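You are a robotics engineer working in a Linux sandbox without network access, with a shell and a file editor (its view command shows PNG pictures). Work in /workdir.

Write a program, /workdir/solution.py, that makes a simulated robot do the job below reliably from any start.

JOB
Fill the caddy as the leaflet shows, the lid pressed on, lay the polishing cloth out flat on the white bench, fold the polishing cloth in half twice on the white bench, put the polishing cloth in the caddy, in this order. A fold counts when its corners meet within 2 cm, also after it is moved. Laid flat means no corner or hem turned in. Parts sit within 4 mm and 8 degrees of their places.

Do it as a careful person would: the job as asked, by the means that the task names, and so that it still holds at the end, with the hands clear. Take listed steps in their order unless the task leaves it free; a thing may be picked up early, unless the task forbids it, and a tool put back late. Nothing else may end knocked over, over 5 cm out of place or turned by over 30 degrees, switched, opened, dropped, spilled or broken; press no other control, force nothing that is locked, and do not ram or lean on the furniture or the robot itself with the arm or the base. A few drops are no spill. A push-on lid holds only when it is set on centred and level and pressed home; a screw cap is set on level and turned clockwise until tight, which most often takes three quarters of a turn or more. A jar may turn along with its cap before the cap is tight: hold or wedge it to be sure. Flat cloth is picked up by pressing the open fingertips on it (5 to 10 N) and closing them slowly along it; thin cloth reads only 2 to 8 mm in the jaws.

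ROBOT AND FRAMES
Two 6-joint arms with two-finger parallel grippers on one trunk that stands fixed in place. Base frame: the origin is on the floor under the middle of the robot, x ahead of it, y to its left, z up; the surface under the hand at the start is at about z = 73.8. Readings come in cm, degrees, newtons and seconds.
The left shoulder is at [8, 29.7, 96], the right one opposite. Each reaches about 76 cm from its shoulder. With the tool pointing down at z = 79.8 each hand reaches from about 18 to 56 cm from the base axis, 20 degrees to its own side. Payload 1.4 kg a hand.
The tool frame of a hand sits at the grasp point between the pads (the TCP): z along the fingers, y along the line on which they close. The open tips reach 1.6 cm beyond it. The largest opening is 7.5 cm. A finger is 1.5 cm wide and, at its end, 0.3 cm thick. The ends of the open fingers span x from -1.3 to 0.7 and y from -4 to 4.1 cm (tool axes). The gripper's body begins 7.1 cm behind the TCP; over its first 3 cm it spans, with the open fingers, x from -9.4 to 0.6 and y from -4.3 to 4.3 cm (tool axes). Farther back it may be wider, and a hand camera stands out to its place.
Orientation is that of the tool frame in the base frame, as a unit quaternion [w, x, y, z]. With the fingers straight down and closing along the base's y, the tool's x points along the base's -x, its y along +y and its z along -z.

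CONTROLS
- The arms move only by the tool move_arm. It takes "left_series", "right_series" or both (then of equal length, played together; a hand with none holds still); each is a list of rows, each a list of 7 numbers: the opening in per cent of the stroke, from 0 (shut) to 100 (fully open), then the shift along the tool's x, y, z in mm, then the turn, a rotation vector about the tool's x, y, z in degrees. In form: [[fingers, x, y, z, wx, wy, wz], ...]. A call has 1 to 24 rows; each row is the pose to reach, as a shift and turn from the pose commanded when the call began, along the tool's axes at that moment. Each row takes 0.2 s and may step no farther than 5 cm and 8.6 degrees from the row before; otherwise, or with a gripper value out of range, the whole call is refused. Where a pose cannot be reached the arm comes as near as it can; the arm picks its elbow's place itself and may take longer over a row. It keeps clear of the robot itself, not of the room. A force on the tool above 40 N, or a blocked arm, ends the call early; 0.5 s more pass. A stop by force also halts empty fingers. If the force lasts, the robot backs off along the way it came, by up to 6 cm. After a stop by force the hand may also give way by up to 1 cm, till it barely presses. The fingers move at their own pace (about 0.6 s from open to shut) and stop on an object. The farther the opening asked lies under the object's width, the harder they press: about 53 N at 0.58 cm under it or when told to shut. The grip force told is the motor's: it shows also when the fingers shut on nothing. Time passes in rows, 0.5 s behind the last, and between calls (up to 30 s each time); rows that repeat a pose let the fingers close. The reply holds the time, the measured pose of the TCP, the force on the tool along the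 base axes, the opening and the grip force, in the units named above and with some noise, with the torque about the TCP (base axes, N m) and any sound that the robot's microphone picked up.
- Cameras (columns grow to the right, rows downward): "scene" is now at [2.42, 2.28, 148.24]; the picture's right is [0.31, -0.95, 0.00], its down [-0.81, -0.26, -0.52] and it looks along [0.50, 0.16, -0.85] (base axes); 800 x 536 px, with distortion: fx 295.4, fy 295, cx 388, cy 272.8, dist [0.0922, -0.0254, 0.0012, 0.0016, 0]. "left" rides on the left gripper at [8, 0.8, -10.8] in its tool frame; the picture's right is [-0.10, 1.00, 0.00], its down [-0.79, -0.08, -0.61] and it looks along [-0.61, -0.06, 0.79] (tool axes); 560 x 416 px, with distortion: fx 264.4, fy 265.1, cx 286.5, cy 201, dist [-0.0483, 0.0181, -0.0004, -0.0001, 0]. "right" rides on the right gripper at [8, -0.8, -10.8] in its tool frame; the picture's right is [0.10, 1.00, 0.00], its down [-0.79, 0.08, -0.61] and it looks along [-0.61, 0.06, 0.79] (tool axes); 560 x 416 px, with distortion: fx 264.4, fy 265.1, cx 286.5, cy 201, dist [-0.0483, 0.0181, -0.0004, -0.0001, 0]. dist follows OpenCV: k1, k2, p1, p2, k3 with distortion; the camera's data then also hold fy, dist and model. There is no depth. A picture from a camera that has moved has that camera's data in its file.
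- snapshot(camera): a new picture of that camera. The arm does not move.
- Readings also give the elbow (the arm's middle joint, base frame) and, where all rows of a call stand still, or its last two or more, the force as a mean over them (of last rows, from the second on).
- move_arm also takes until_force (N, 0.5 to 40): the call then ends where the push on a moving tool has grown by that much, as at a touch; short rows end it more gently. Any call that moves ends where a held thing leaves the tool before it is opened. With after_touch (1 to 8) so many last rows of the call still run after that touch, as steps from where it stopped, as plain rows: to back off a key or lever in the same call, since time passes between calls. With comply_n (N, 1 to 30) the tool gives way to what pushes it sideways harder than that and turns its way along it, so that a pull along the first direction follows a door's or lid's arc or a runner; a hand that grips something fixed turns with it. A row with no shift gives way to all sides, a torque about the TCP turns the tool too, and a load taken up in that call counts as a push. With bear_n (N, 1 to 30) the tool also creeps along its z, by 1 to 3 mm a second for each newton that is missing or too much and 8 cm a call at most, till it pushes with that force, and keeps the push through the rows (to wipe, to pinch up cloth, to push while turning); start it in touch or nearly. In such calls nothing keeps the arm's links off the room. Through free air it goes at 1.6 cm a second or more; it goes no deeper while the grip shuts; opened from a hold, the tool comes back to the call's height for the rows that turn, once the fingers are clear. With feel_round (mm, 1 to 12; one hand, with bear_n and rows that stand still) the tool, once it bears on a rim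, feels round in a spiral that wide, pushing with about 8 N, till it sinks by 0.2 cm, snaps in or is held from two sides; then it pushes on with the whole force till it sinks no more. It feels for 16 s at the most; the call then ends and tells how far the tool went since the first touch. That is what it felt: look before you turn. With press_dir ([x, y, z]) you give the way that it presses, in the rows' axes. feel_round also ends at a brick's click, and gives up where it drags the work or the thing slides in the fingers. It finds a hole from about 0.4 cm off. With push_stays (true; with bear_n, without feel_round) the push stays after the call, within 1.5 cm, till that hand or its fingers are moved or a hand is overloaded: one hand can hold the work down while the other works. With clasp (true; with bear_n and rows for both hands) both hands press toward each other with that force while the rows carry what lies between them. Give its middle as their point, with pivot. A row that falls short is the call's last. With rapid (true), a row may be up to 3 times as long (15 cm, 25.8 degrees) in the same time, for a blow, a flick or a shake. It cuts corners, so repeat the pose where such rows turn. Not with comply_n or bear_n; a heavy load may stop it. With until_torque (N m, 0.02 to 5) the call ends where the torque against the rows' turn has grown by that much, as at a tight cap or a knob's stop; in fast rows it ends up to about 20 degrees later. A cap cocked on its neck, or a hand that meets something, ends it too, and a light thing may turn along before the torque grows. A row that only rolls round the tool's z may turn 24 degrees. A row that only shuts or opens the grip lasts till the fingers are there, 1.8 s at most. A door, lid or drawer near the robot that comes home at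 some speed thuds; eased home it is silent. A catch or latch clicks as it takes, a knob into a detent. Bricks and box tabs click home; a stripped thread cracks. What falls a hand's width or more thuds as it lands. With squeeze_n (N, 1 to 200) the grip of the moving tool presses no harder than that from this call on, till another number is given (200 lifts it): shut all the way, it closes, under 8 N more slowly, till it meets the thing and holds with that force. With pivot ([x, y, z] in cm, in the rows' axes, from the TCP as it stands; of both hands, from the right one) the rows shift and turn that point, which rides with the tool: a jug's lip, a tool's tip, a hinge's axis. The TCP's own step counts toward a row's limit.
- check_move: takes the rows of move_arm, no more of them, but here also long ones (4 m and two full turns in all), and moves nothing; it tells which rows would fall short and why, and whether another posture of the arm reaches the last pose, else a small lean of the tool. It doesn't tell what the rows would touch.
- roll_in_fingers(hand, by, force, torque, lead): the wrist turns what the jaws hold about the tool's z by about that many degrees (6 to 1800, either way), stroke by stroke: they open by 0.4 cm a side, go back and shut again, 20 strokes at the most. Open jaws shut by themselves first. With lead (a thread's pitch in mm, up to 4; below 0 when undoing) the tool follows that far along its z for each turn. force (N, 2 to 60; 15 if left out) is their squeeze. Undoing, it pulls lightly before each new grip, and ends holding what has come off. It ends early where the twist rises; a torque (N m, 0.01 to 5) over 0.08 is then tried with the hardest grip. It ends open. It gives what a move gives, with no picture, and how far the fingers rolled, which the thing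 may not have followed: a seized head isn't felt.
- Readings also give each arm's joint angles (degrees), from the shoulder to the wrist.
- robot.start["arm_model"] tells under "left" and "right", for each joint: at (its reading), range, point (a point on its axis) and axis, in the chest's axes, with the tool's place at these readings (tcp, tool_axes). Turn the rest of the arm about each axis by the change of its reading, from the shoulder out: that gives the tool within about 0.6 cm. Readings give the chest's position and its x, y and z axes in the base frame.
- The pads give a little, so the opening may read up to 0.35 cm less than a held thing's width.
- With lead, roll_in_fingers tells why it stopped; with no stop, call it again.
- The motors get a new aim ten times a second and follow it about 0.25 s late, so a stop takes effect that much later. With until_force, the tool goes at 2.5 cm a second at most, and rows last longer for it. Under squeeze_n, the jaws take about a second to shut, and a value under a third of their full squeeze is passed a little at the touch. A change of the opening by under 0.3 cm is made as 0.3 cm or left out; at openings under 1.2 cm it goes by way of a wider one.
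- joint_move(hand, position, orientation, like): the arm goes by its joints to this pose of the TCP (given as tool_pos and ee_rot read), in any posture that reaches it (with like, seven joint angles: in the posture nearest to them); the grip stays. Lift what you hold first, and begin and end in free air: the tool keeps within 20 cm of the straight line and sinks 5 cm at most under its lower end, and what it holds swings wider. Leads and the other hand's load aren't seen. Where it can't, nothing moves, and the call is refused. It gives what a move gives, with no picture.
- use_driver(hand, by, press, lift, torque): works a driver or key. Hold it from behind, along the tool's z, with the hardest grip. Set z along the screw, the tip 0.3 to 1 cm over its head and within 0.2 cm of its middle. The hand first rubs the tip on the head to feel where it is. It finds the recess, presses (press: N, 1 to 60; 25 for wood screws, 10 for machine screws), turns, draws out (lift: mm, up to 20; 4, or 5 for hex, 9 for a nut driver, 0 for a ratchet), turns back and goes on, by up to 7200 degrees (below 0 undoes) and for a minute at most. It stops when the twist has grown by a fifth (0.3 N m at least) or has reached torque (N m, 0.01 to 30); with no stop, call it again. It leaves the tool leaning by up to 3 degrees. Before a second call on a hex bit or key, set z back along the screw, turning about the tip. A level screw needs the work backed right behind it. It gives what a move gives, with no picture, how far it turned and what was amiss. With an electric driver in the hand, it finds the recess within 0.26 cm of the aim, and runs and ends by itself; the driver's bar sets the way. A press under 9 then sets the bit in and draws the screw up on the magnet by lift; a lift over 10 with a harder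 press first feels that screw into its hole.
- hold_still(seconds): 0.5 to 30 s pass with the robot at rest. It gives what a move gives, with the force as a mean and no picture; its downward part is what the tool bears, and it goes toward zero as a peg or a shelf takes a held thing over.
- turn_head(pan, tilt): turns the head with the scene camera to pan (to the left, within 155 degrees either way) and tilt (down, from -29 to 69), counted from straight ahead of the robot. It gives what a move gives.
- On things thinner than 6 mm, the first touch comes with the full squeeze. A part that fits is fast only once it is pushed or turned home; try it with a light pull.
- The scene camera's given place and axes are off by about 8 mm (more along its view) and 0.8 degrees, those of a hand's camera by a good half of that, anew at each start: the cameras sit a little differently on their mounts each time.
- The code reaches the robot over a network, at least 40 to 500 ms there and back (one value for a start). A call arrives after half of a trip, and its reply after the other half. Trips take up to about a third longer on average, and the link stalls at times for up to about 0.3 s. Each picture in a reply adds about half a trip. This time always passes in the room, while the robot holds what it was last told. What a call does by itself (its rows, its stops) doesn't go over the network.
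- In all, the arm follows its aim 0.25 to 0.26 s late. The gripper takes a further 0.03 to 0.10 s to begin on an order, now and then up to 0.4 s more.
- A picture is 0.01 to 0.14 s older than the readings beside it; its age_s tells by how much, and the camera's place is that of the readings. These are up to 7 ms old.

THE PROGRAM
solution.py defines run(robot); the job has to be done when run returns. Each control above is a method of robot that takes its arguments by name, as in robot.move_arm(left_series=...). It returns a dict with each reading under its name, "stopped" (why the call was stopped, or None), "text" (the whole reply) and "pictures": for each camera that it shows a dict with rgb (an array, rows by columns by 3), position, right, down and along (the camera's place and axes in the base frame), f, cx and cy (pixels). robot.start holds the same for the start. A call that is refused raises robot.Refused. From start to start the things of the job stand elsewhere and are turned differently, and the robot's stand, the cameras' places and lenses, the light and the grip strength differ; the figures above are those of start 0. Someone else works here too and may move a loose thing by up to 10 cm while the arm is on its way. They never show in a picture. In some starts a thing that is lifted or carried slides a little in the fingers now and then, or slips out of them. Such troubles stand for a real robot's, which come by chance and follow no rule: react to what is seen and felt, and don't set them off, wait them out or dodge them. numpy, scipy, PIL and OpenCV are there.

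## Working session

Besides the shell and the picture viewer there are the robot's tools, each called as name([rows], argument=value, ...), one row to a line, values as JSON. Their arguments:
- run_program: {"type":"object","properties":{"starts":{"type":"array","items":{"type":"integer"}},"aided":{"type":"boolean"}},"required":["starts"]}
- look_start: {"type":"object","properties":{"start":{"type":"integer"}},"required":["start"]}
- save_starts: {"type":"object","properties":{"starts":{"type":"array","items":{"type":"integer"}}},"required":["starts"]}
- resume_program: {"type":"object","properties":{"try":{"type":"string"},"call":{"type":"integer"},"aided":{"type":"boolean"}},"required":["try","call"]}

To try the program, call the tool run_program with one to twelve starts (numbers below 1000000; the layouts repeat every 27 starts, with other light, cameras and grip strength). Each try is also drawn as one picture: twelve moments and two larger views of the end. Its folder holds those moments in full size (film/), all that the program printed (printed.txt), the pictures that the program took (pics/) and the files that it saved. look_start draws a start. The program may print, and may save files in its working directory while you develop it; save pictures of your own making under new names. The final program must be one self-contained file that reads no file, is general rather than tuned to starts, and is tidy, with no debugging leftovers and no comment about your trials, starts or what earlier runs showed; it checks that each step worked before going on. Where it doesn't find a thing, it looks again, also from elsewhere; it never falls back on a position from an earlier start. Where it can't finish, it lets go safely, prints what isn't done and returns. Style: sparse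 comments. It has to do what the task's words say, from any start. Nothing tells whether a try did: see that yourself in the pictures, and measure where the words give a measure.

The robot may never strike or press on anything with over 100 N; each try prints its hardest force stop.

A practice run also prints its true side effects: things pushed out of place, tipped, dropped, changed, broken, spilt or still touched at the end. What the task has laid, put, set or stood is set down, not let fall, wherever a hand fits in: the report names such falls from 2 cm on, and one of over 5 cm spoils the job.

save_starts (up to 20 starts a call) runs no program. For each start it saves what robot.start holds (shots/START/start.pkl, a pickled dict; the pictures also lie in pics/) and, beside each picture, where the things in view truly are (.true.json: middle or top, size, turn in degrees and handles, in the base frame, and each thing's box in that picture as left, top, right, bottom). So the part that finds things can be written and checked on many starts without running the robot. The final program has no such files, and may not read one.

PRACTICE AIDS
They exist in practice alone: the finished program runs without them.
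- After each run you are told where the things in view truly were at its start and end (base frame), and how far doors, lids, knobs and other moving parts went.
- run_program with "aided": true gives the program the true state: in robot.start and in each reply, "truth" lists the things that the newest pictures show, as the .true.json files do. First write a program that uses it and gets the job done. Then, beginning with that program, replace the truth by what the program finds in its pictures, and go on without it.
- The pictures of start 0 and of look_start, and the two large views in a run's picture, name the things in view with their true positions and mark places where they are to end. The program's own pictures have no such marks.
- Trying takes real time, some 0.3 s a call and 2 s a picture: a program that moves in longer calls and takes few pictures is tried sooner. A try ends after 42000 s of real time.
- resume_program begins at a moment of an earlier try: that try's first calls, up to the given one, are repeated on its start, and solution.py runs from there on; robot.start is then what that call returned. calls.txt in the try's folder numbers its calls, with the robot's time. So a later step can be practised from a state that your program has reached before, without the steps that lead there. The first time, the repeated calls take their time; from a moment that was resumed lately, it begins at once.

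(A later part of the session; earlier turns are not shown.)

View /workdir/v/a.png

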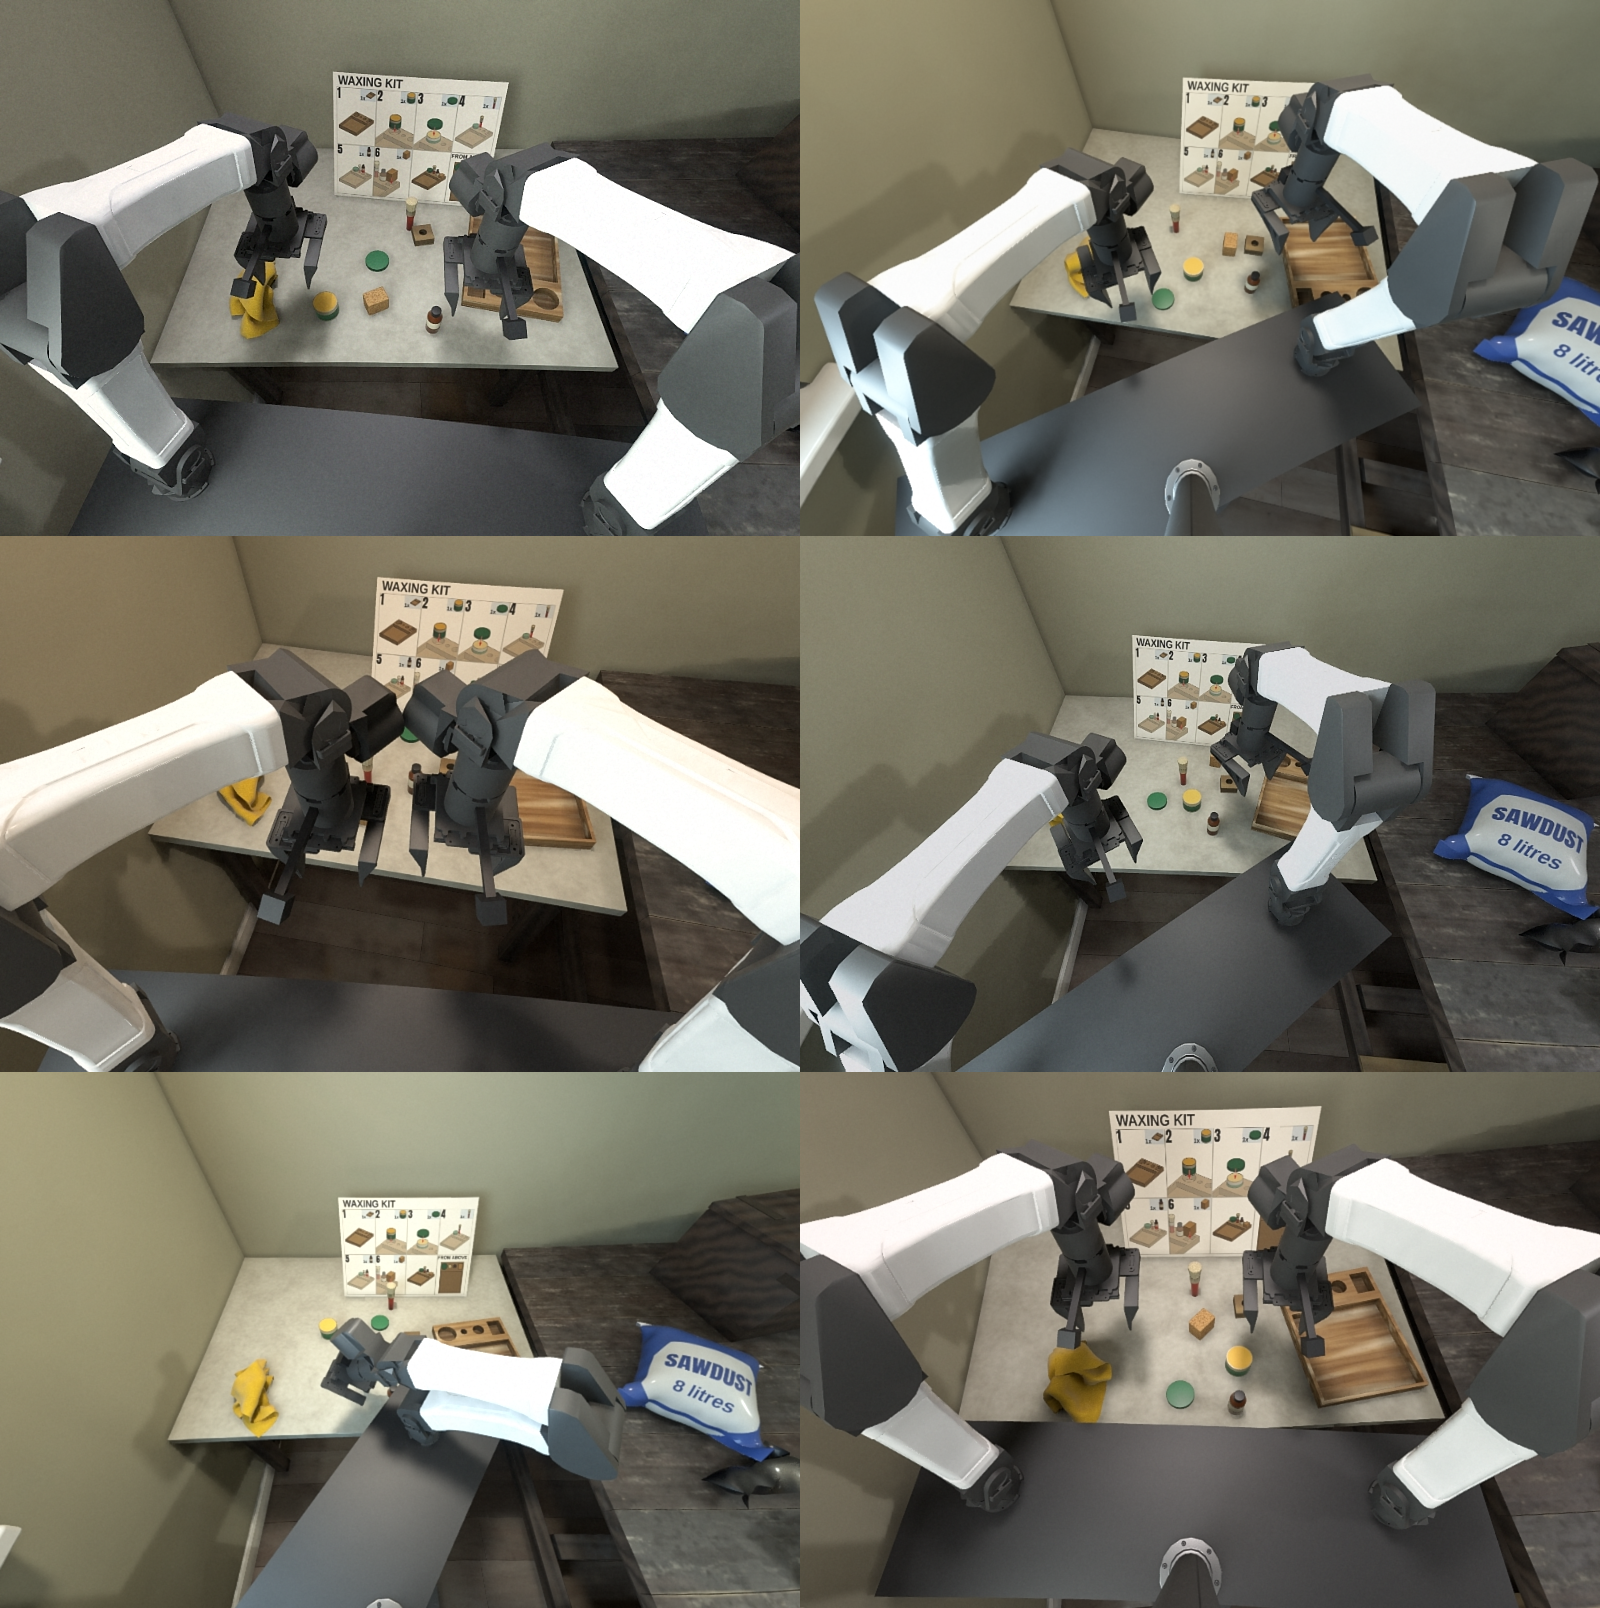

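```bash
cd /workdir; python3 - <<'E'
import cv2,numpy as np
ims=[cv2.resize(cv2.imread(f'shots/{s}/pics/000_scene.png')[30:230,300:560],None,fx=1.25,fy=1.25,interpolation=cv2.INTER_CUBIC) for s in range(3,23)]
m=np.vstack([np.hstack(ims[i:i+5]) for i in range(0,20,5)])
cv2.imwrite('v/a.png',m)
E
```

```text
(no output)
```

View /workdir/v/a.png

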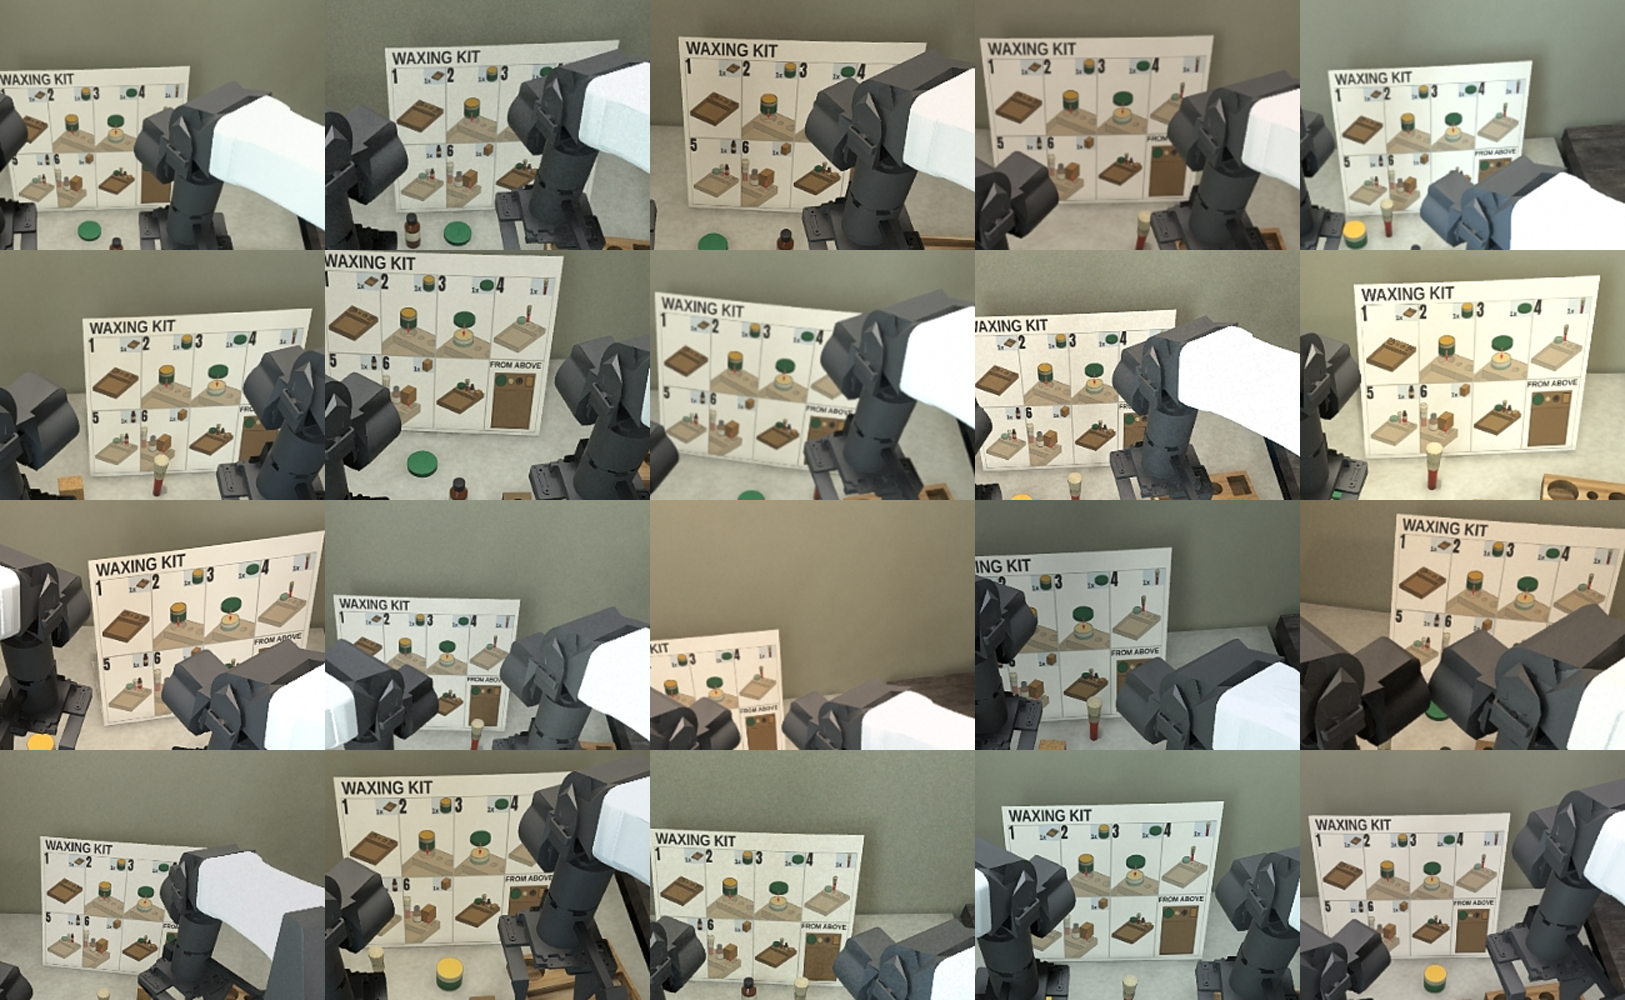

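```bash
cd /workdir; mkdir -p dev; cat > dev/k0.py <<'E'
import pickle,numpy as np
from scipy.spatial.transform import Rotation as Rot
np.set_printoptions(precision=3,suppress=True,linewidth=150)
for s in (0,26,17):
  d=pickle.load(open(f'shots/{s}/start.pkl','rb'))
  for h in ('left','right'):
    m=d['arm_model'][h]
    at=np.array(m['at']);P=np.array(m['point']);A=np.array(m['axis'])
    q=np.array([0,0,0,90,0,90,0.])
    R=np.eye(3);t=np.zeros(3)
    out=[]
    for i in range(7):
        if i==2: continue
        out.append((R@P[i]+t,R@A[i]))
        r=Rot.from_rotvec(A[i]/np.linalg.norm(A[i])*np.radians(q[i]-at[i])).as_matrix()
        t=t+R@(P[i]-r@P[i]);R=R@r
    print(s,h,at)
    if s==0:
      for p,a in out: print('  ',p,a)
    print('  tcp',R@np.array(m['tcp'])+t,(R@np.array(m['tool_axes']).T).T.ravel())
E
python3 dev/k0.py
```

```text
0 left [  8.29   3.08   0.   106.33  72.02  90.75   8.22]
   [ 6.   30.   -4.09] [ 0.  0. -1.]
   [ 8.001 29.999  0.   ] [0. 1. 0.]
   [ 7.998 29.993 26.398] [ 0.  1. -0.]
   [32.498 29.992 32.401] [0. 1. 0.]
   [39.902 29.995 36.356] [-0. -0.  1.]
   [43.432 29.997 32.404] [-1. -0.  0.]
  tcp [56.528 29.995 28.001] [ 0. -0. -1. -0.  1.  0.  1.  0. -0.]
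0 right [48.26 24.93  0.   78.37 75.78 89.27 48.11]
   [  6.   -30.    -4.09] [0. 0. 1.]
   [  7.997 -30.      0.   ] [0. 1. 0.]
   [  8.003 -29.997  26.402] [ 0.  1. -0.]
   [ 32.501 -29.996  32.399] [ 0.  1. -0.]
   [ 39.896 -30.001  36.346] [-0. -0. -1.]
   [ 43.423 -30.002  32.403] [ 1. -0. -0.]
  tcp [ 56.53  -30.008  27.997] [ 0. -0. -1.  0.  1.  0.  1. -0. -0.]
26 left [ -0.02 -52.13   0.   163.71  29.05  90.95 -14.98]
  tcp [56.53  30.004 27.995] [-0. -0. -1.  0.  1. -0.  1.  0. -0.]
26 right [ -0.46 -51.81   0.   163.53  28.67  89.22 -15.15]
  tcp [ 56.525 -29.998  28.004] [ 0. -0. -1. -0.  1. -0.  1.  0.  0.]
17 left [40.42  9.94  0.   84.57 85.03 89.37 40.1 ]
  tcp [56.536 30.005 27.997] [ 0.  0. -1.  0.  1.  0.  1. -0.  0.]
17 right [42.1  13.86  0.   79.29 84.96 90.51 42.01]
  tcp [ 56.527 -29.998  28.005] [ 0. -0. -1. -0.  1.  0.  1. -0. -0.]
```

```bash
cd /workdir; cat > solution.py <<'E'
import numpy as np, pickle, time
from scipy.spatial.transform import Rotation as Rot

def frame(az, tilt, roll=0):
    base = np.diag([-1., 1, -1])
    return (Rot.from_euler('z', az, degrees=True) * Rot.from_euler('y', -tilt, degrees=True)).as_matrix() @ base @ Rot.from_euler('z', roll, degrees=True).as_matrix()
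def quat(R):
    x, y, z, w = Rot.from_matrix(R).as_quat()
    return [w, x, y, z]
def run(robot):
    log=[]
    def do(name, **k):
        t=time.time()
        try:
            r = getattr(robot, name)(**k)
        except robot.Refused as e:
            print(name, 'REFUSED', e); return None
        print('==',name, round(time.time()-t,2), list(r.keys()) if len(log)<2 else '', list(r.get('pictures',{})))
        if len(log)<3 or name in('check_move','move_arm'): print(r['text'])
        log.append((name,k,r))
        return r
    print([a for a in dir(robot) if not a.startswith('_')])
    do('joint_move', hand='left', position=[22, 55, 100], orientation=quat(frame(55, 20)))
    do('joint_move', hand='right', position=[22, -55, 100], orientation=quat(frame(-55, 20)))
    do('snapshot', camera='scene')
    do('joint_move', hand='left', position=[58, 22, 95], orientation=quat(frame(0, 35)))
    do('snapshot', camera='left')
    do('joint_move', hand='left', position=[42, 45, 92], orientation=quat(frame(20, 0)))
    do('snapshot', camera='left')
    do('joint_move', hand='left', position=[49, 29.7, 83], orientation=quat(frame(0, 35)))
    do('snapshot', camera='left')
    do('joint_move', hand='left', position=[22, 55, 100], orientation=quat(frame(55, 20)))
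    do('joint_move', hand='right', position=[44, -13, 90], orientation=quat(frame(10, 0)))
    do('snapshot', camera='right')
    do('joint_move', hand='right', position=[52, -11, 83], orientation=quat(frame(15, 15)))
    do('snapshot', camera='right')
    do('check_move', right_series=[[100,0,0,-20,0,0,0],[100,-300,0,-20,0,0,0]])
    do('move_arm', right_series=[[0,0,0,-20,0,0,0],[0,0,0,-40,0,0,0],[0,0,0,-40,0,0,0],[0,0,0,-40,0,0,0]])
    do('snapshot', camera='right')
    do('hold_still', seconds=10)
    pickle.dump(log, open('log.pkl','wb'))
E
```

```text
(no output)
```

run_program(starts=[0], aided=true)

```text
start 0: the program ran to its end; ended at 25 s after 18 calls; force stops 0; side effects: none; picture: runs/003_start0/film.png
truly, at the start (base frame, cm): caddy middle [46.2, -12.1, 75.3], turned -82.0 degrees; beeswax tin middle [56.1, 29.7, 76.0], turned 144.0 degrees; round wax brush middle [44.3, 9.9, 79.3], turned -113.0 degrees; small oil flask middle [62.3, 19.0, 77.9], turned -163.0 degrees; cork block middle [32.2, 19.9, 76.2], turned 8.0 degrees; tin lid middle [47.4, 19.7, 74.3], turned -8.0 degrees; polishing cloth middle [40.2, 47.3, 75.9], its own corners [[43.9, 43.3, 73.9], [48.3, 48.9, 75.6], [37.1, 49.9, 78.7], [27.5, 44.0, 73.9]], 22% lying open; white bench top [57.0, 19.7, 73.8], turned -81.0 degrees; caddy top [42.2, -12.6, 74.4], turned -82.0 degrees; brush stand middle [52.2, 5.8, 75.0], turned -81.0 degrees
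truly, at the end (base frame, cm): caddy middle [46.2, -12.1, 75.3], turned -82.0 degrees; beeswax tin middle [56.1, 29.7, 76.0], turned 144.0 degrees; round wax brush middle [44.3, 9.9, 79.3], turned -113.0 degrees; small oil flask middle [62.3, 19.0, 77.9], turned -163.0 degrees; cork block middle [32.2, 19.9, 76.2], turned 8.0 degrees; tin lid middle [47.4, 19.7, 74.3], turned -8.0 degrees; polishing cloth middle [40.2, 47.3, 75.9], its own corners [[43.9, 43.3, 73.9], [48.3, 48.9, 75.6], [37.1, 49.9, 78.7], [27.5, 44.0, 73.9]], 22% lying open; white bench top [57.0, 19.7, 73.8], turned -81.0 degrees; caddy top [42.2, -12.6, 74.4], turned -82.0 degrees; brush stand middle [52.2, 5.8, 75.0], turned -81.0 degrees
ce', 'left_joint angles', 'left_elbow', 'right_tool_pos', 'right_ee_rot', 'right_wrist_force', 'right_wrist_torque', 'right_finger_gap', 'right_finger_force', 'right_joint angles', 'right_elbow', 'chest position', 'chest axes', 'head pan, tilt', 'truth', 'pictures'] []
clock: 3.5
left_tool_pos: [23.2, 53.0, 99.4]
left_ee_rot: [0.153, -0.425, 0.892, 0.039]
left_wrist_force: [5.9, -7.7, -1.7]
left_wrist_torque: [0.87, 0.16, -0.36]
left_finger_gap: 7.42
left_finger_force: 0.0
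left_joint angles: [-55.4, -3.3, 0.0, 104.2, 61.6, 85.2, -3.8]
left_elbow: [6.31, 30.41, 122.43]
right_tool_pos: [22.12, -55.03, 99.88]
right_ee_rot: [0.151, 0.457, 0.873, -0.076]
right_wrist_force: [3.7, -3.2, 3.2]
right_wrist_torque: [0.05, 0.07, -0.07]
right_finger_gap: 7.49
right_finger_force: 0.0
right_joint angles: [-57.5, -2.8, 0.0, 102.8, 60.5, 88.9, -2.1]
right_elbow: [6.39, -30.59, 122.38]
chest position: [0.0, -0.01, 95.99]
chest axes: [[1.0, -0.0001, -0.0001], [0.0001, 1.0, 0.0003], [0.0001, -0.0003, 1.0]]
head pan, tilt: [18.0, 58.6]
== snapshot 0.67  ['scene']
taken
== joint_move 0.86  []
== snapshot 0.41  ['left']
== joint_move 0.61  []
== snapshot 0.38  ['left']
== joint_move 0.67  []
== snapshot 0.53  ['left']
== joint_move 0.75  []
== joint_move 1.13  []
== snapshot 0.47  ['right']
== joint_move 0.53  []
== snapshot 0.42  ['right']
== check_move 0.12  []
right hand would fall short: row 2 (row 2: the arm can't take that pose from this posture; short by 25.5 cm and 0.0 degrees; no clear posture reaches the last pose from here)
== move_arm 0.68  []
clock: 13.8
left_tool_pos: [23.4, 52.95, 99.25]
left_ee_rot: [0.153, -0.424, 0.892, 0.033]
left_wrist_force: [6.3, -6.1, -2.6]
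left_mean force: [5.87, -6.23, -1.73]
left_wrist_torque: [0.61, 0.44, -0.44]
left_finger_gap: 7.42
left_finger_force: 0.0
left_joint angles: [-55.4, -2.8, 0.0, 104.1, 61.6, 84.6, -3.7]
left_elbow: [6.4, 30.59, 122.4]
right_tool_pos: [50.65, -11.18, 85.54]
right_ee_rot: [0.116, -0.127, 0.985, 0.018]
right_wrist_force: [0.8, 0.0, -3.1]
right_mean force: [0.83, 0.82, -3.13]
right_wrist_torque: [0.08, -0.03, 0.0]
right_finger_gap: 0.0
right_finger_force: 41.1
right_joint angles: [22.7, 49.6, 0.0, 61.4, 55.6, 91.5, 7.8]
right_elbow: [26.4, -21.5, 113.08]
right joints allow a turn about the tool's z of: [110.0, -130.0]
chest position: [0.01, -0.0, 95.99]
chest axes: [[1.0, 0.0, -0.0002], [0.0, 1.0, 0.0002], [0.0002, -0.0002, 1.0]]
head pan, tilt: [18.0, 58.6]
== snapshot 0.44  ['right']
== hold_still 4.5  []
```

```bash
cd /workdir; ls runs/003_start0 runs/003_start0/pics; head -c 900 runs/003_start0/printed.txt; cat runs/003_start0/calls.txt | cut -c1-150 | head -5; python3 - <<'E'
import cv2,numpy as np,glob
fs=sorted(glob.glob('runs/003_start0/pics/*.png'))
print(fs)
E
```

```text
runs/003_start0:
calls.txt
film
film.png
log.pkl
pics
printed.txt
solution.py

runs/003_start0/pics:
000_left.json
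000_left.png
000_right.json
000_right.png
000_scene.json
000_scene.png
003_scene.json
003_scene.png
005_left.json
005_left.png
007_left.json
007_left.png
009_left.json
009_left.png
013_right.json
013_right.png
015_right.json
015_right.png
018_right.json
018_right.png
['Refused', 'start']
== joint_move 0.81 ['stopped', 'text', 'clock', 'left_tool_pos', 'left_ee_rot', 'left_wrist_force', 'left_wrist_torque', 'left_finger_gap', 'left_finger_force', 'left_joint angles', 'left_elbow', 'right_tool_pos', 'right_ee_rot', 'right_wrist_force', 'right_wrist_torque', 'right_finger_gap', 'right_finger_force', 'right_joint angles', 'right_elbow', 'chest position', 'chest axes', 'head pan, tilt', 'truth', 'pictures'] []
clock: 1.5
left_tool_pos: [23.31, 53.09, 99.32]
left_ee_rot: [0.151, -0.427, 0.89, 0.044]
left_wrist_force: [6.3, -8.8, -1.5]
left_wrist_torque: [1.02, 0.33, -0.25]
left_finger_gap: 7.42
left_finger_force: 0.1
left_joint angles: [-55.0, -3.2, 0.0, 104.3, 61.2, 85.9, -3.0]
left_elbow: [6.31, 30.41, 122.43]
right_tool_pos: [27.23, -0.95, 96.11]
right_ee_rot: [0.001, -0.002, 1.0, 0.01]
right_wrist_force: [0.5, -0.4, 0.4]
right_wrist_torque: [-0.02, 0.01 1.5 s joint_move
2 3.5 s joint_move
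3 3.6 s snapshot
4 5.2 s joint_move
5 5.3 s snapshot
['runs/003_start0/pics/000_left.png', 'runs/003_start0/pics/000_right.png', 'runs/003_start0/pics/000_scene.png', 'runs/003_start0/pics/003_scene.png', 'runs/003_start0/pics/005_left.png', 'runs/003_start0/pics/007_left.png', 'runs/003_start0/pics/009_left.png', 'runs/003_start0/pics/013_right.png', 'runs/003_start0/pics/015_right.png', 'runs/003_start0/pics/018_right.png']
```

View /workdir/runs/003_start0/film.png

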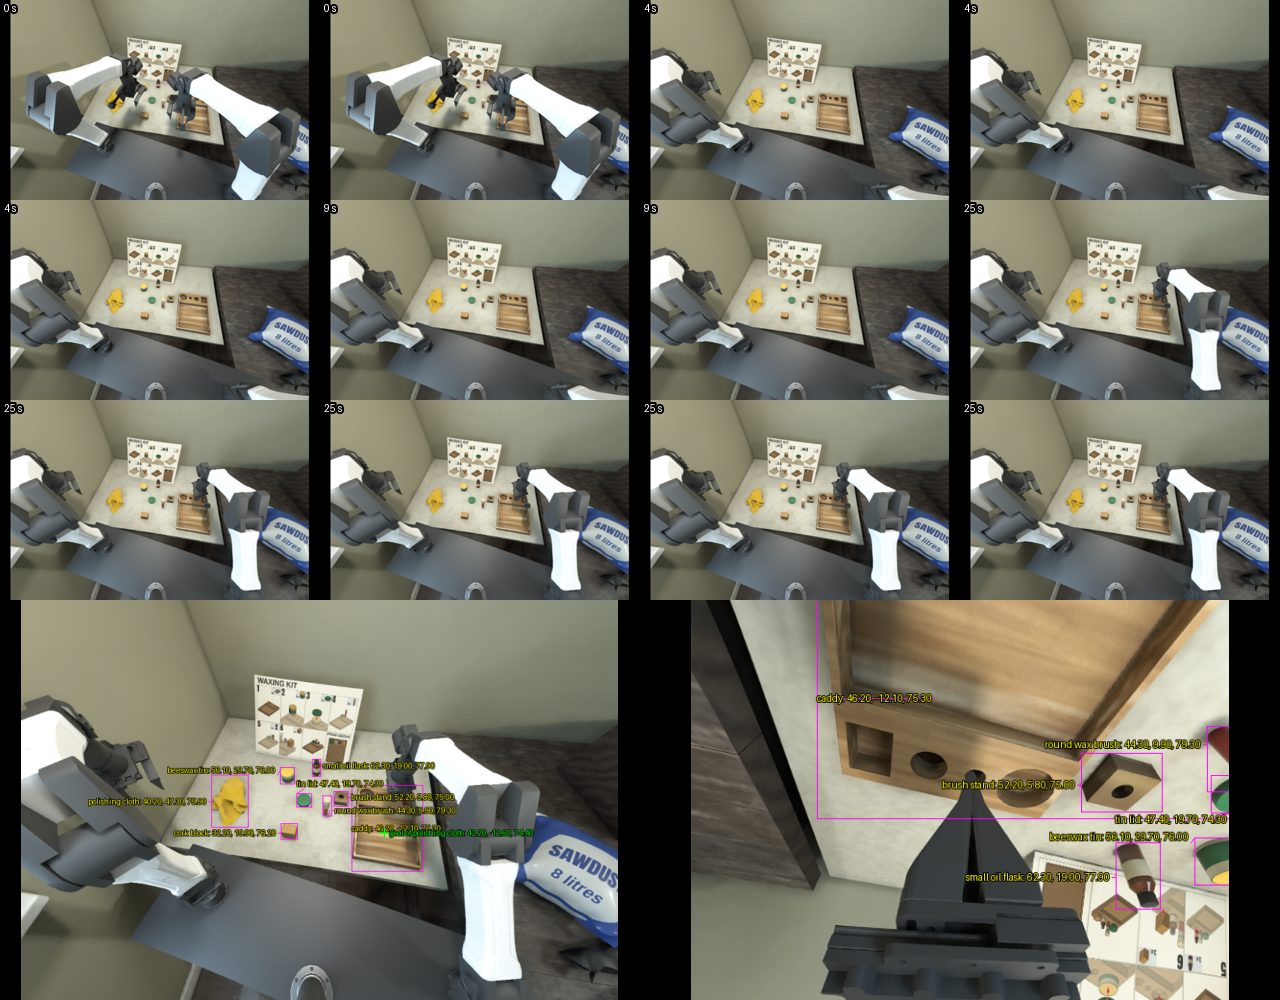

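```bash
cd /workdir; python3 - <<'E'
import cv2,numpy as np,glob
d='runs/003_start0/pics/'
ims=[cv2.resize(cv2.imread(d+f+'.png')[::-1,::-1],None,fx=1.5,fy=1.5,interpolation=cv2.INTER_CUBIC) for f in ['005_left','007_left','009_left','015_right']]
m=np.vstack([np.hstack(ims[i:i+2]) for i in range(0,4,2)])
cv2.imwrite('v/a.png',m)
cv2.imwrite('v/b.png',cv2.resize(cv2.imread(d+'003_scene.png')[90:400,180:590],None,fx=3,fy=3,interpolation=cv2.INTER_CUBIC))
E
```

```text
(no output)
```

View /workdir/v/a.png

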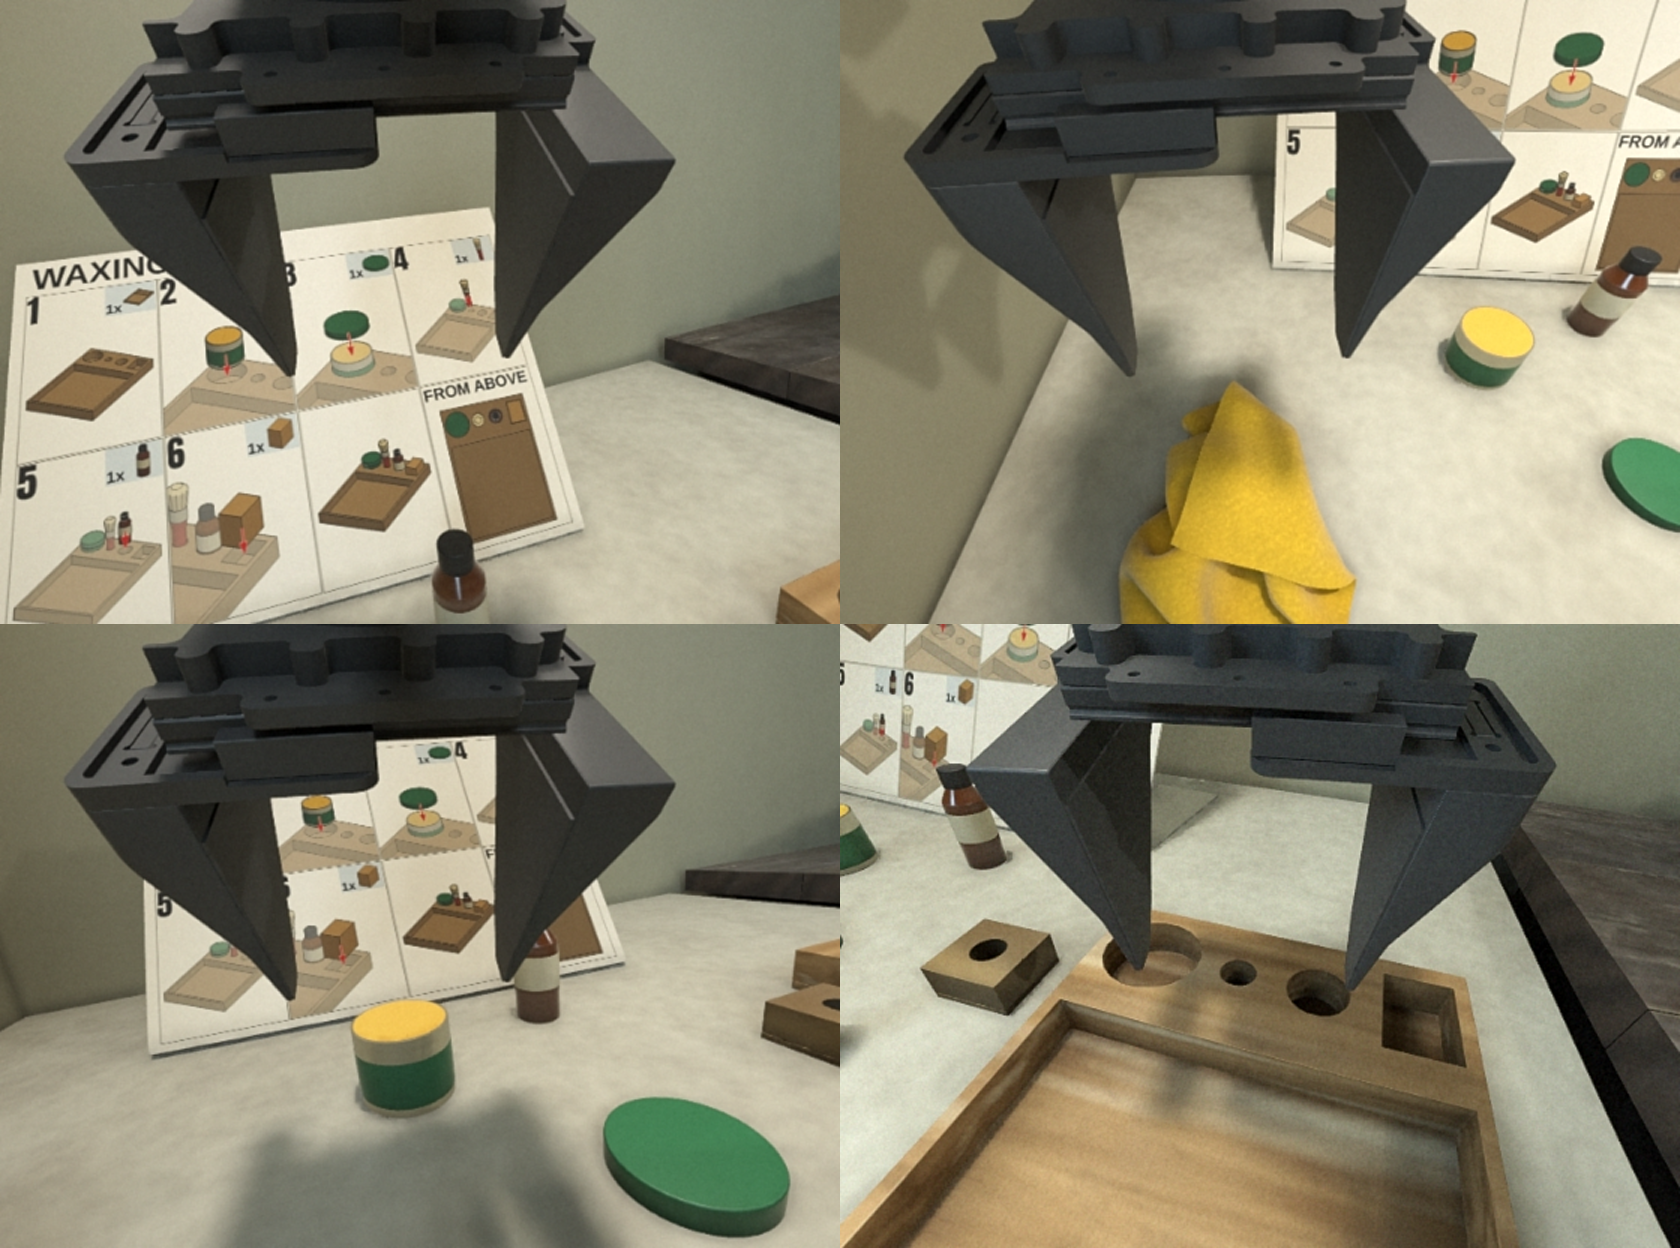

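View /workdir/v/b.png

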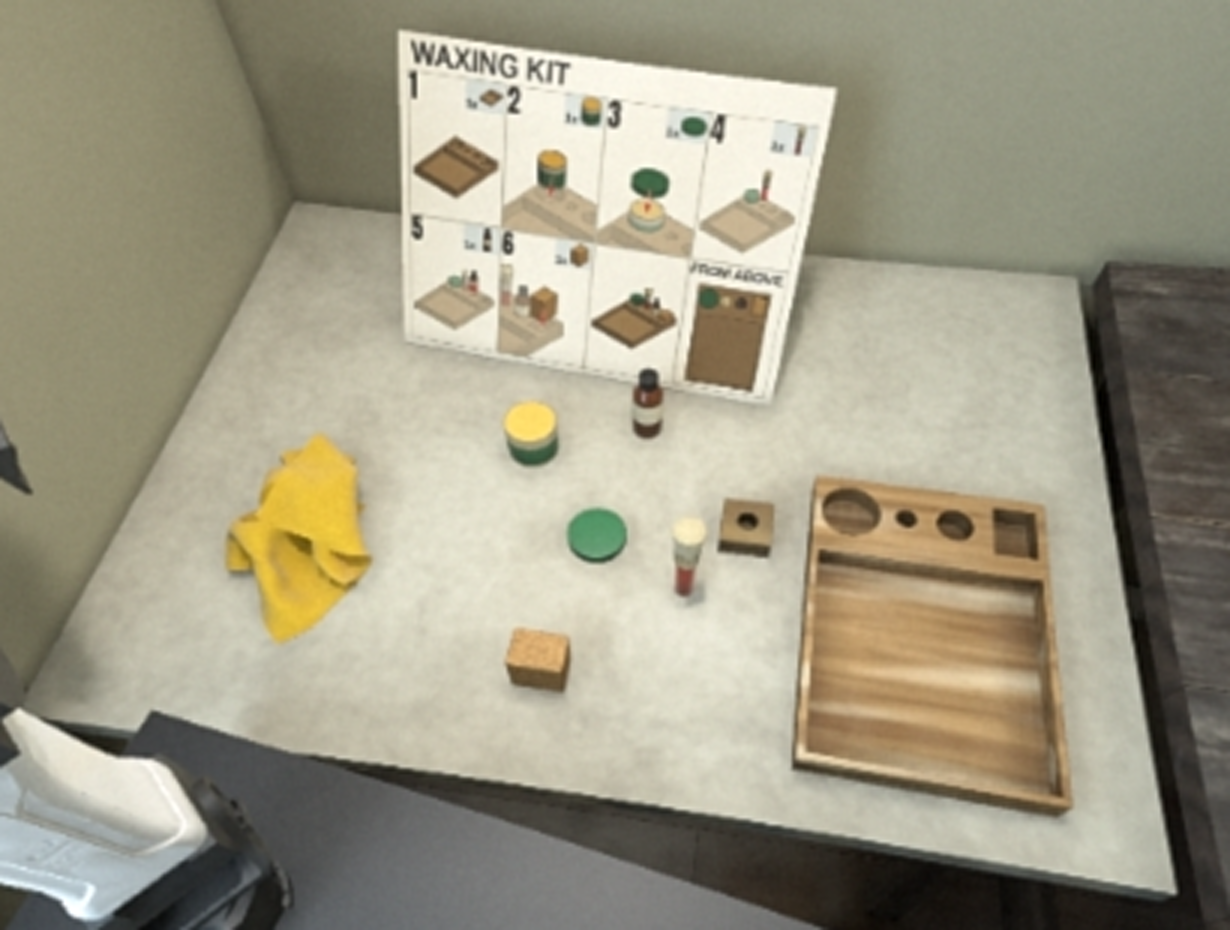

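save_starts(starts=[44,71,98,125,53,80,107,134,45,72,99,56,50,77,52,79])

```text
shots/44: start.pkl, pics/000_scene.true.json, pics/000_right.true.json, pics/000_left.true.json
shots/71: start.pkl, pics/000_scene.true.json, pics/000_right.true.json, pics/000_left.true.json
shots/98: start.pkl, pics/000_scene.true.json, pics/000_right.true.json, pics/000_left.true.json
shots/125: start.pkl, pics/000_scene.true.json, pics/000_right.true.json, pics/000_left.true.json
shots/53: start.pkl, pics/000_scene.true.json, pics/000_right.true.json, pics/000_left.true.json
shots/80: start.pkl, pics/000_scene.true.json, pics/000_right.true.json, pics/000_left.true.json
shots/107: start.pkl, pics/000_scene.true.json, pics/000_right.true.json, pics/000_left.true.json
shots/134: start.pkl, pics/000_scene.true.json, pics/000_right.true.json, pics/000_left.true.json
shots/45: start.pkl, pics/000_scene.true.json, pics/000_right.true.json, pics/000_left.true.json
shots/72: start.pkl, pics/000_scene.true.json, pics/000_right.true.json, pics/000_left.true.json
shots/99: start.pkl, pics/000_scene.true.json, pics/000_right.true.json, pics/000_left.true.json
shots/56: start.pkl, pics/000_scene.true.json, pics/000_right.true.json, pics/000_left.true.json
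shots/50: start.pkl, pics/000_scene.true.json, pics/000_right.true.json, pics/000_left.true.json
shots/77: start.pkl, pics/000_scene.true.json, pics/000_right.true.json, pics/000_left.true.json
shots/52: start.pkl, pics/000_scene.true.json, pics/000_right.true.json, pics/000_left.true.json
shots/79: start.pkl, pics/000_scene.true.json, pics/000_right.true.json, pics/000_left.true.json
```

```bash
cd /workdir; cat > dev/truth.py <<'E'
import json,glob,pickle,numpy as np
def things(s):
    th={}
    for c in ['scene','left','right']:
        for t in json.load(open(f'/workdir/shots/{s}/pics/000_{c}.true.json'))['things']:
            th[t['name']+('_top' if 'top' in t else '')]=t
    return th
E
python3 - <<'E'
import sys; sys.path.insert(0,'/workdir/dev')
from truth import *
for s in [17,44,71,98,125,26,53,80,107,134,18,45,72,99,2,29,56,23,50,77,25,52,79]:
    th=things(s)
    print(s,th['white bench_top']['top'],th['white bench_top']['yaw'],'caddy',th.get('caddy',{}).get('centre'),'lid',th.get('tin lid',{}).get('centre'),'flask',th.get('small oil flask',{}).get('centre'))
print('bench frame (depth from front edge, from left wall)')
for s in range(27):
    th=things(s)
    b=th['white bench_top'];a=np.radians(b['yaw']+90);ex=np.array([np.cos(a),np.sin(a)]);ey=np.array([-ex[1],ex[0]])
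    o=''
    for n in ['caddy','brush stand','polishing cloth','leaflet']:
        if n in th:
            d=np.array(th[n]['centre'][:2])-b['top'][:2]
            o+=f" {n[:5]} {d@ex+33.9:.0f},{47.25-d@ey:.0f} {(th[n].get('yaw',b['yaw'])-b['yaw']+90)%360-90:.0f}|"
    print(s,o)
E
```

```text
17 [75.2, 1.7, 73.5] -96.0 caddy [62.8, -28.1, 75.0] lid [79.2, -0.9, 74.1] flask [61.2, -2.3, 77.7]
44 [75.2, 1.7, 73.4] -96.0 caddy [62.8, -28.1, 74.8] lid [79.2, -0.9, 73.9] flask [61.2, -2.3, 77.5]
71 [75.2, 1.7, 73.2] -96.0 caddy [62.8, -28.1, 74.7] lid [79.2, -0.9, 73.8] flask [61.2, -2.3, 77.4]
98 [54.2, -6.2, 74.8] -96.0 caddy [41.9, -35.9, 76.3] lid [58.3, -8.7, 75.3] flask [40.3, -10.1, 78.9]
125 [75.2, 1.7, 73.5] -96.0 caddy [62.8, -28.1, 75.0] lid [79.2, -0.9, 74.1] flask [61.2, -2.3, 77.7]
26 [38.7, -53.9, 74.6] -144.0 caddy [3.4, -59.9, 76.1] lid [36.6, -56.4, 75.2] flask [17.8, -36.0, 78.8]
53 [38.7, -53.9, 74.5] -144.0 caddy [3.4, -59.9, 76.0] lid [36.6, -56.4, 75.1] flask [17.8, -36.0, 78.7]
80 [51.5, -63.2, 74.0] -144.0 caddy [16.2, -69.2, 75.5] lid [49.4, -65.7, 74.5] flask [30.1, -45.2, 78.1]
107 [63.0, 4.8, 73.3] -99.0 caddy [42.2, -24.3, 74.8] lid [63.3, 1.6, 73.8] flask [35.1, 2.4, 77.4]
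134 [51.5, -63.2, 73.9] -144.0 caddy [16.2, -69.2, 75.4] lid [49.4, -65.7, 74.4] flask [30.1, -45.2, 78.0]
18 [56.3, -39.1, 74.8] -126.0 caddy [28.1, -59.5, 76.3] lid [50.1, -24.4, 75.4] flask [33.0, -32.3, 79.0]
45 [56.3, -39.1, 74.7] -126.0 caddy [28.1, -59.5, 76.2] lid [50.1, -24.4, 75.3] flask [33.0, -32.3, 78.9]
72 [67.4, 12.2, 73.4] -81.0 caddy [62.0, -22.2, 74.9] lid [52.7, 18.2, 74.0] flask [46.2, 0.5, 77.6]
99 [67.4, 12.2, 74.0] -81.0 caddy [62.0, -22.2, 75.5] lid [52.7, 18.2, 74.5] flask [46.2, 0.5, 78.1]
2 [52.1, -30.3, 73.5] -122.0 caddy [26.8, -52.5, 75.0] lid [34.0, -8.0, 74.0] flask [28.1, -30.6, 77.6]
29 [52.1, -30.3, 73.7] -122.0 caddy [26.8, -52.5, 75.2] lid [34.0, -8.0, 74.3] flask [28.1, -30.6, 77.9]
56 [52.1, -30.3, 73.3] -122.0 caddy [26.8, -52.5, 74.8] lid [34.0, -8.0, 73.8] flask [28.1, -30.6, 77.4]
23 [52.4, 2.7, 74.1] -84.0 caddy [40.2, -31.9, 75.6] lid [25.3, 3.2, 74.6] flask [23.0, -8.2, 78.2]
50 [52.4, 2.7, 73.7] -84.0 caddy [40.2, -31.9, 75.2] lid [25.3, 3.2, 74.3] flask [23.0, -8.2, 77.9]
77 [62.3, 3.7, 74.4] -84.0 caddy [50.2, -30.9, 75.9] lid [35.2, 4.2, 75.0] flask [32.9, -7.2, 78.6]
25 [60.8, 22.3, 73.5] -76.0 caddy [55.5, -10.3, 75.0] lid [38.9, 32.1, 74.0] flask [53.1, 31.2, 77.6]
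52 [62.0, 17.4, 74.3] -76.0 caddy [56.7, -15.1, 75.8] lid [40.1, 27.3, 74.9] flask [54.3, 26.4, 78.5]
79 [62.0, 17.4, 74.3] -76.0 caddy [56.7, -15.1, 75.8] lid [40.1, 27.3, 74.9] flask [54.3, 26.4, 78.5]
bench frame (depth from front edge, from left wall)
0  caddy 18,77 -1| brush 27,60 0| polis 22,17 0|
1  caddy 25,78 169| brush 33,57 9| polis 16,18 0|
2  caddy 24,79 190| brush 27,60 0| polis 16,15 0| leafl 54,56 3|
3  caddy 15,77 0| brush 27,60 0| polis 19,14 0|
4  caddy 21,79 -5| brush 27,60 0| polis 20,18 0| leafl 53,59 5|
5  caddy 22,80 179| brush 27,60 0| polis 21,21 0|
6  caddy 23,77 6| brush 27,60 0| polis 11,21 0|
7  caddy 22,79 -14| brush 27,60 0| polis 16,18 0|
8  caddy 16,81 183| brush 27,60 0| polis 21,16 0|
9  caddy 26,82 -3| brush 27,60 0| polis 12,22 0|
10  caddy 20,79 10| brush 27,60 0| polis 23,21 0|
11  caddy 21,79 7| brush 27,60 0| polis 17,19 0| leafl 51,50 1|
12  caddy 20,79 -9| brush 27,60 0| polis 19,24 0|
13  caddy 19,79 4| brush 27,60 0| polis 17,16 0|
14  caddy 24,82 -3| brush 27,60 0| polis 16,25 0|
15  caddy 17,78 -2| brush 27,60 0| polis 19,15 0|
16  caddy 23,79 170| brush 27,60 0| polis 18,15 0| leafl 52,46 0|
17  caddy 25,78 6| polis 15,14 0|
18  caddy 23,80 -16| brush 27,60 0| polis 16,14 0|
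19  caddy 25,80 10| brush 27,60 0| polis 17,23 0|
20  caddy 24,78 -10| brush 27,60 0| polis 17,25 0|
21  caddy 22,79 172| brush 27,60 0| polis 18,17 0|
22  caddy 18,78 6| brush 27,60 0| polis 19,20 0|
23  caddy 18,80 8| brush 27,60 0| polis 13,22 0| leafl 52,54 -4|
24  caddy 26,78 -6| brush 27,60 0| polis 12,20 0|
25  caddy 21,78 8| brush 27,60 0| polis 14,17 0|
26  caddy 18,79 8| brush 27,60 0| polis 11,17 0|
```

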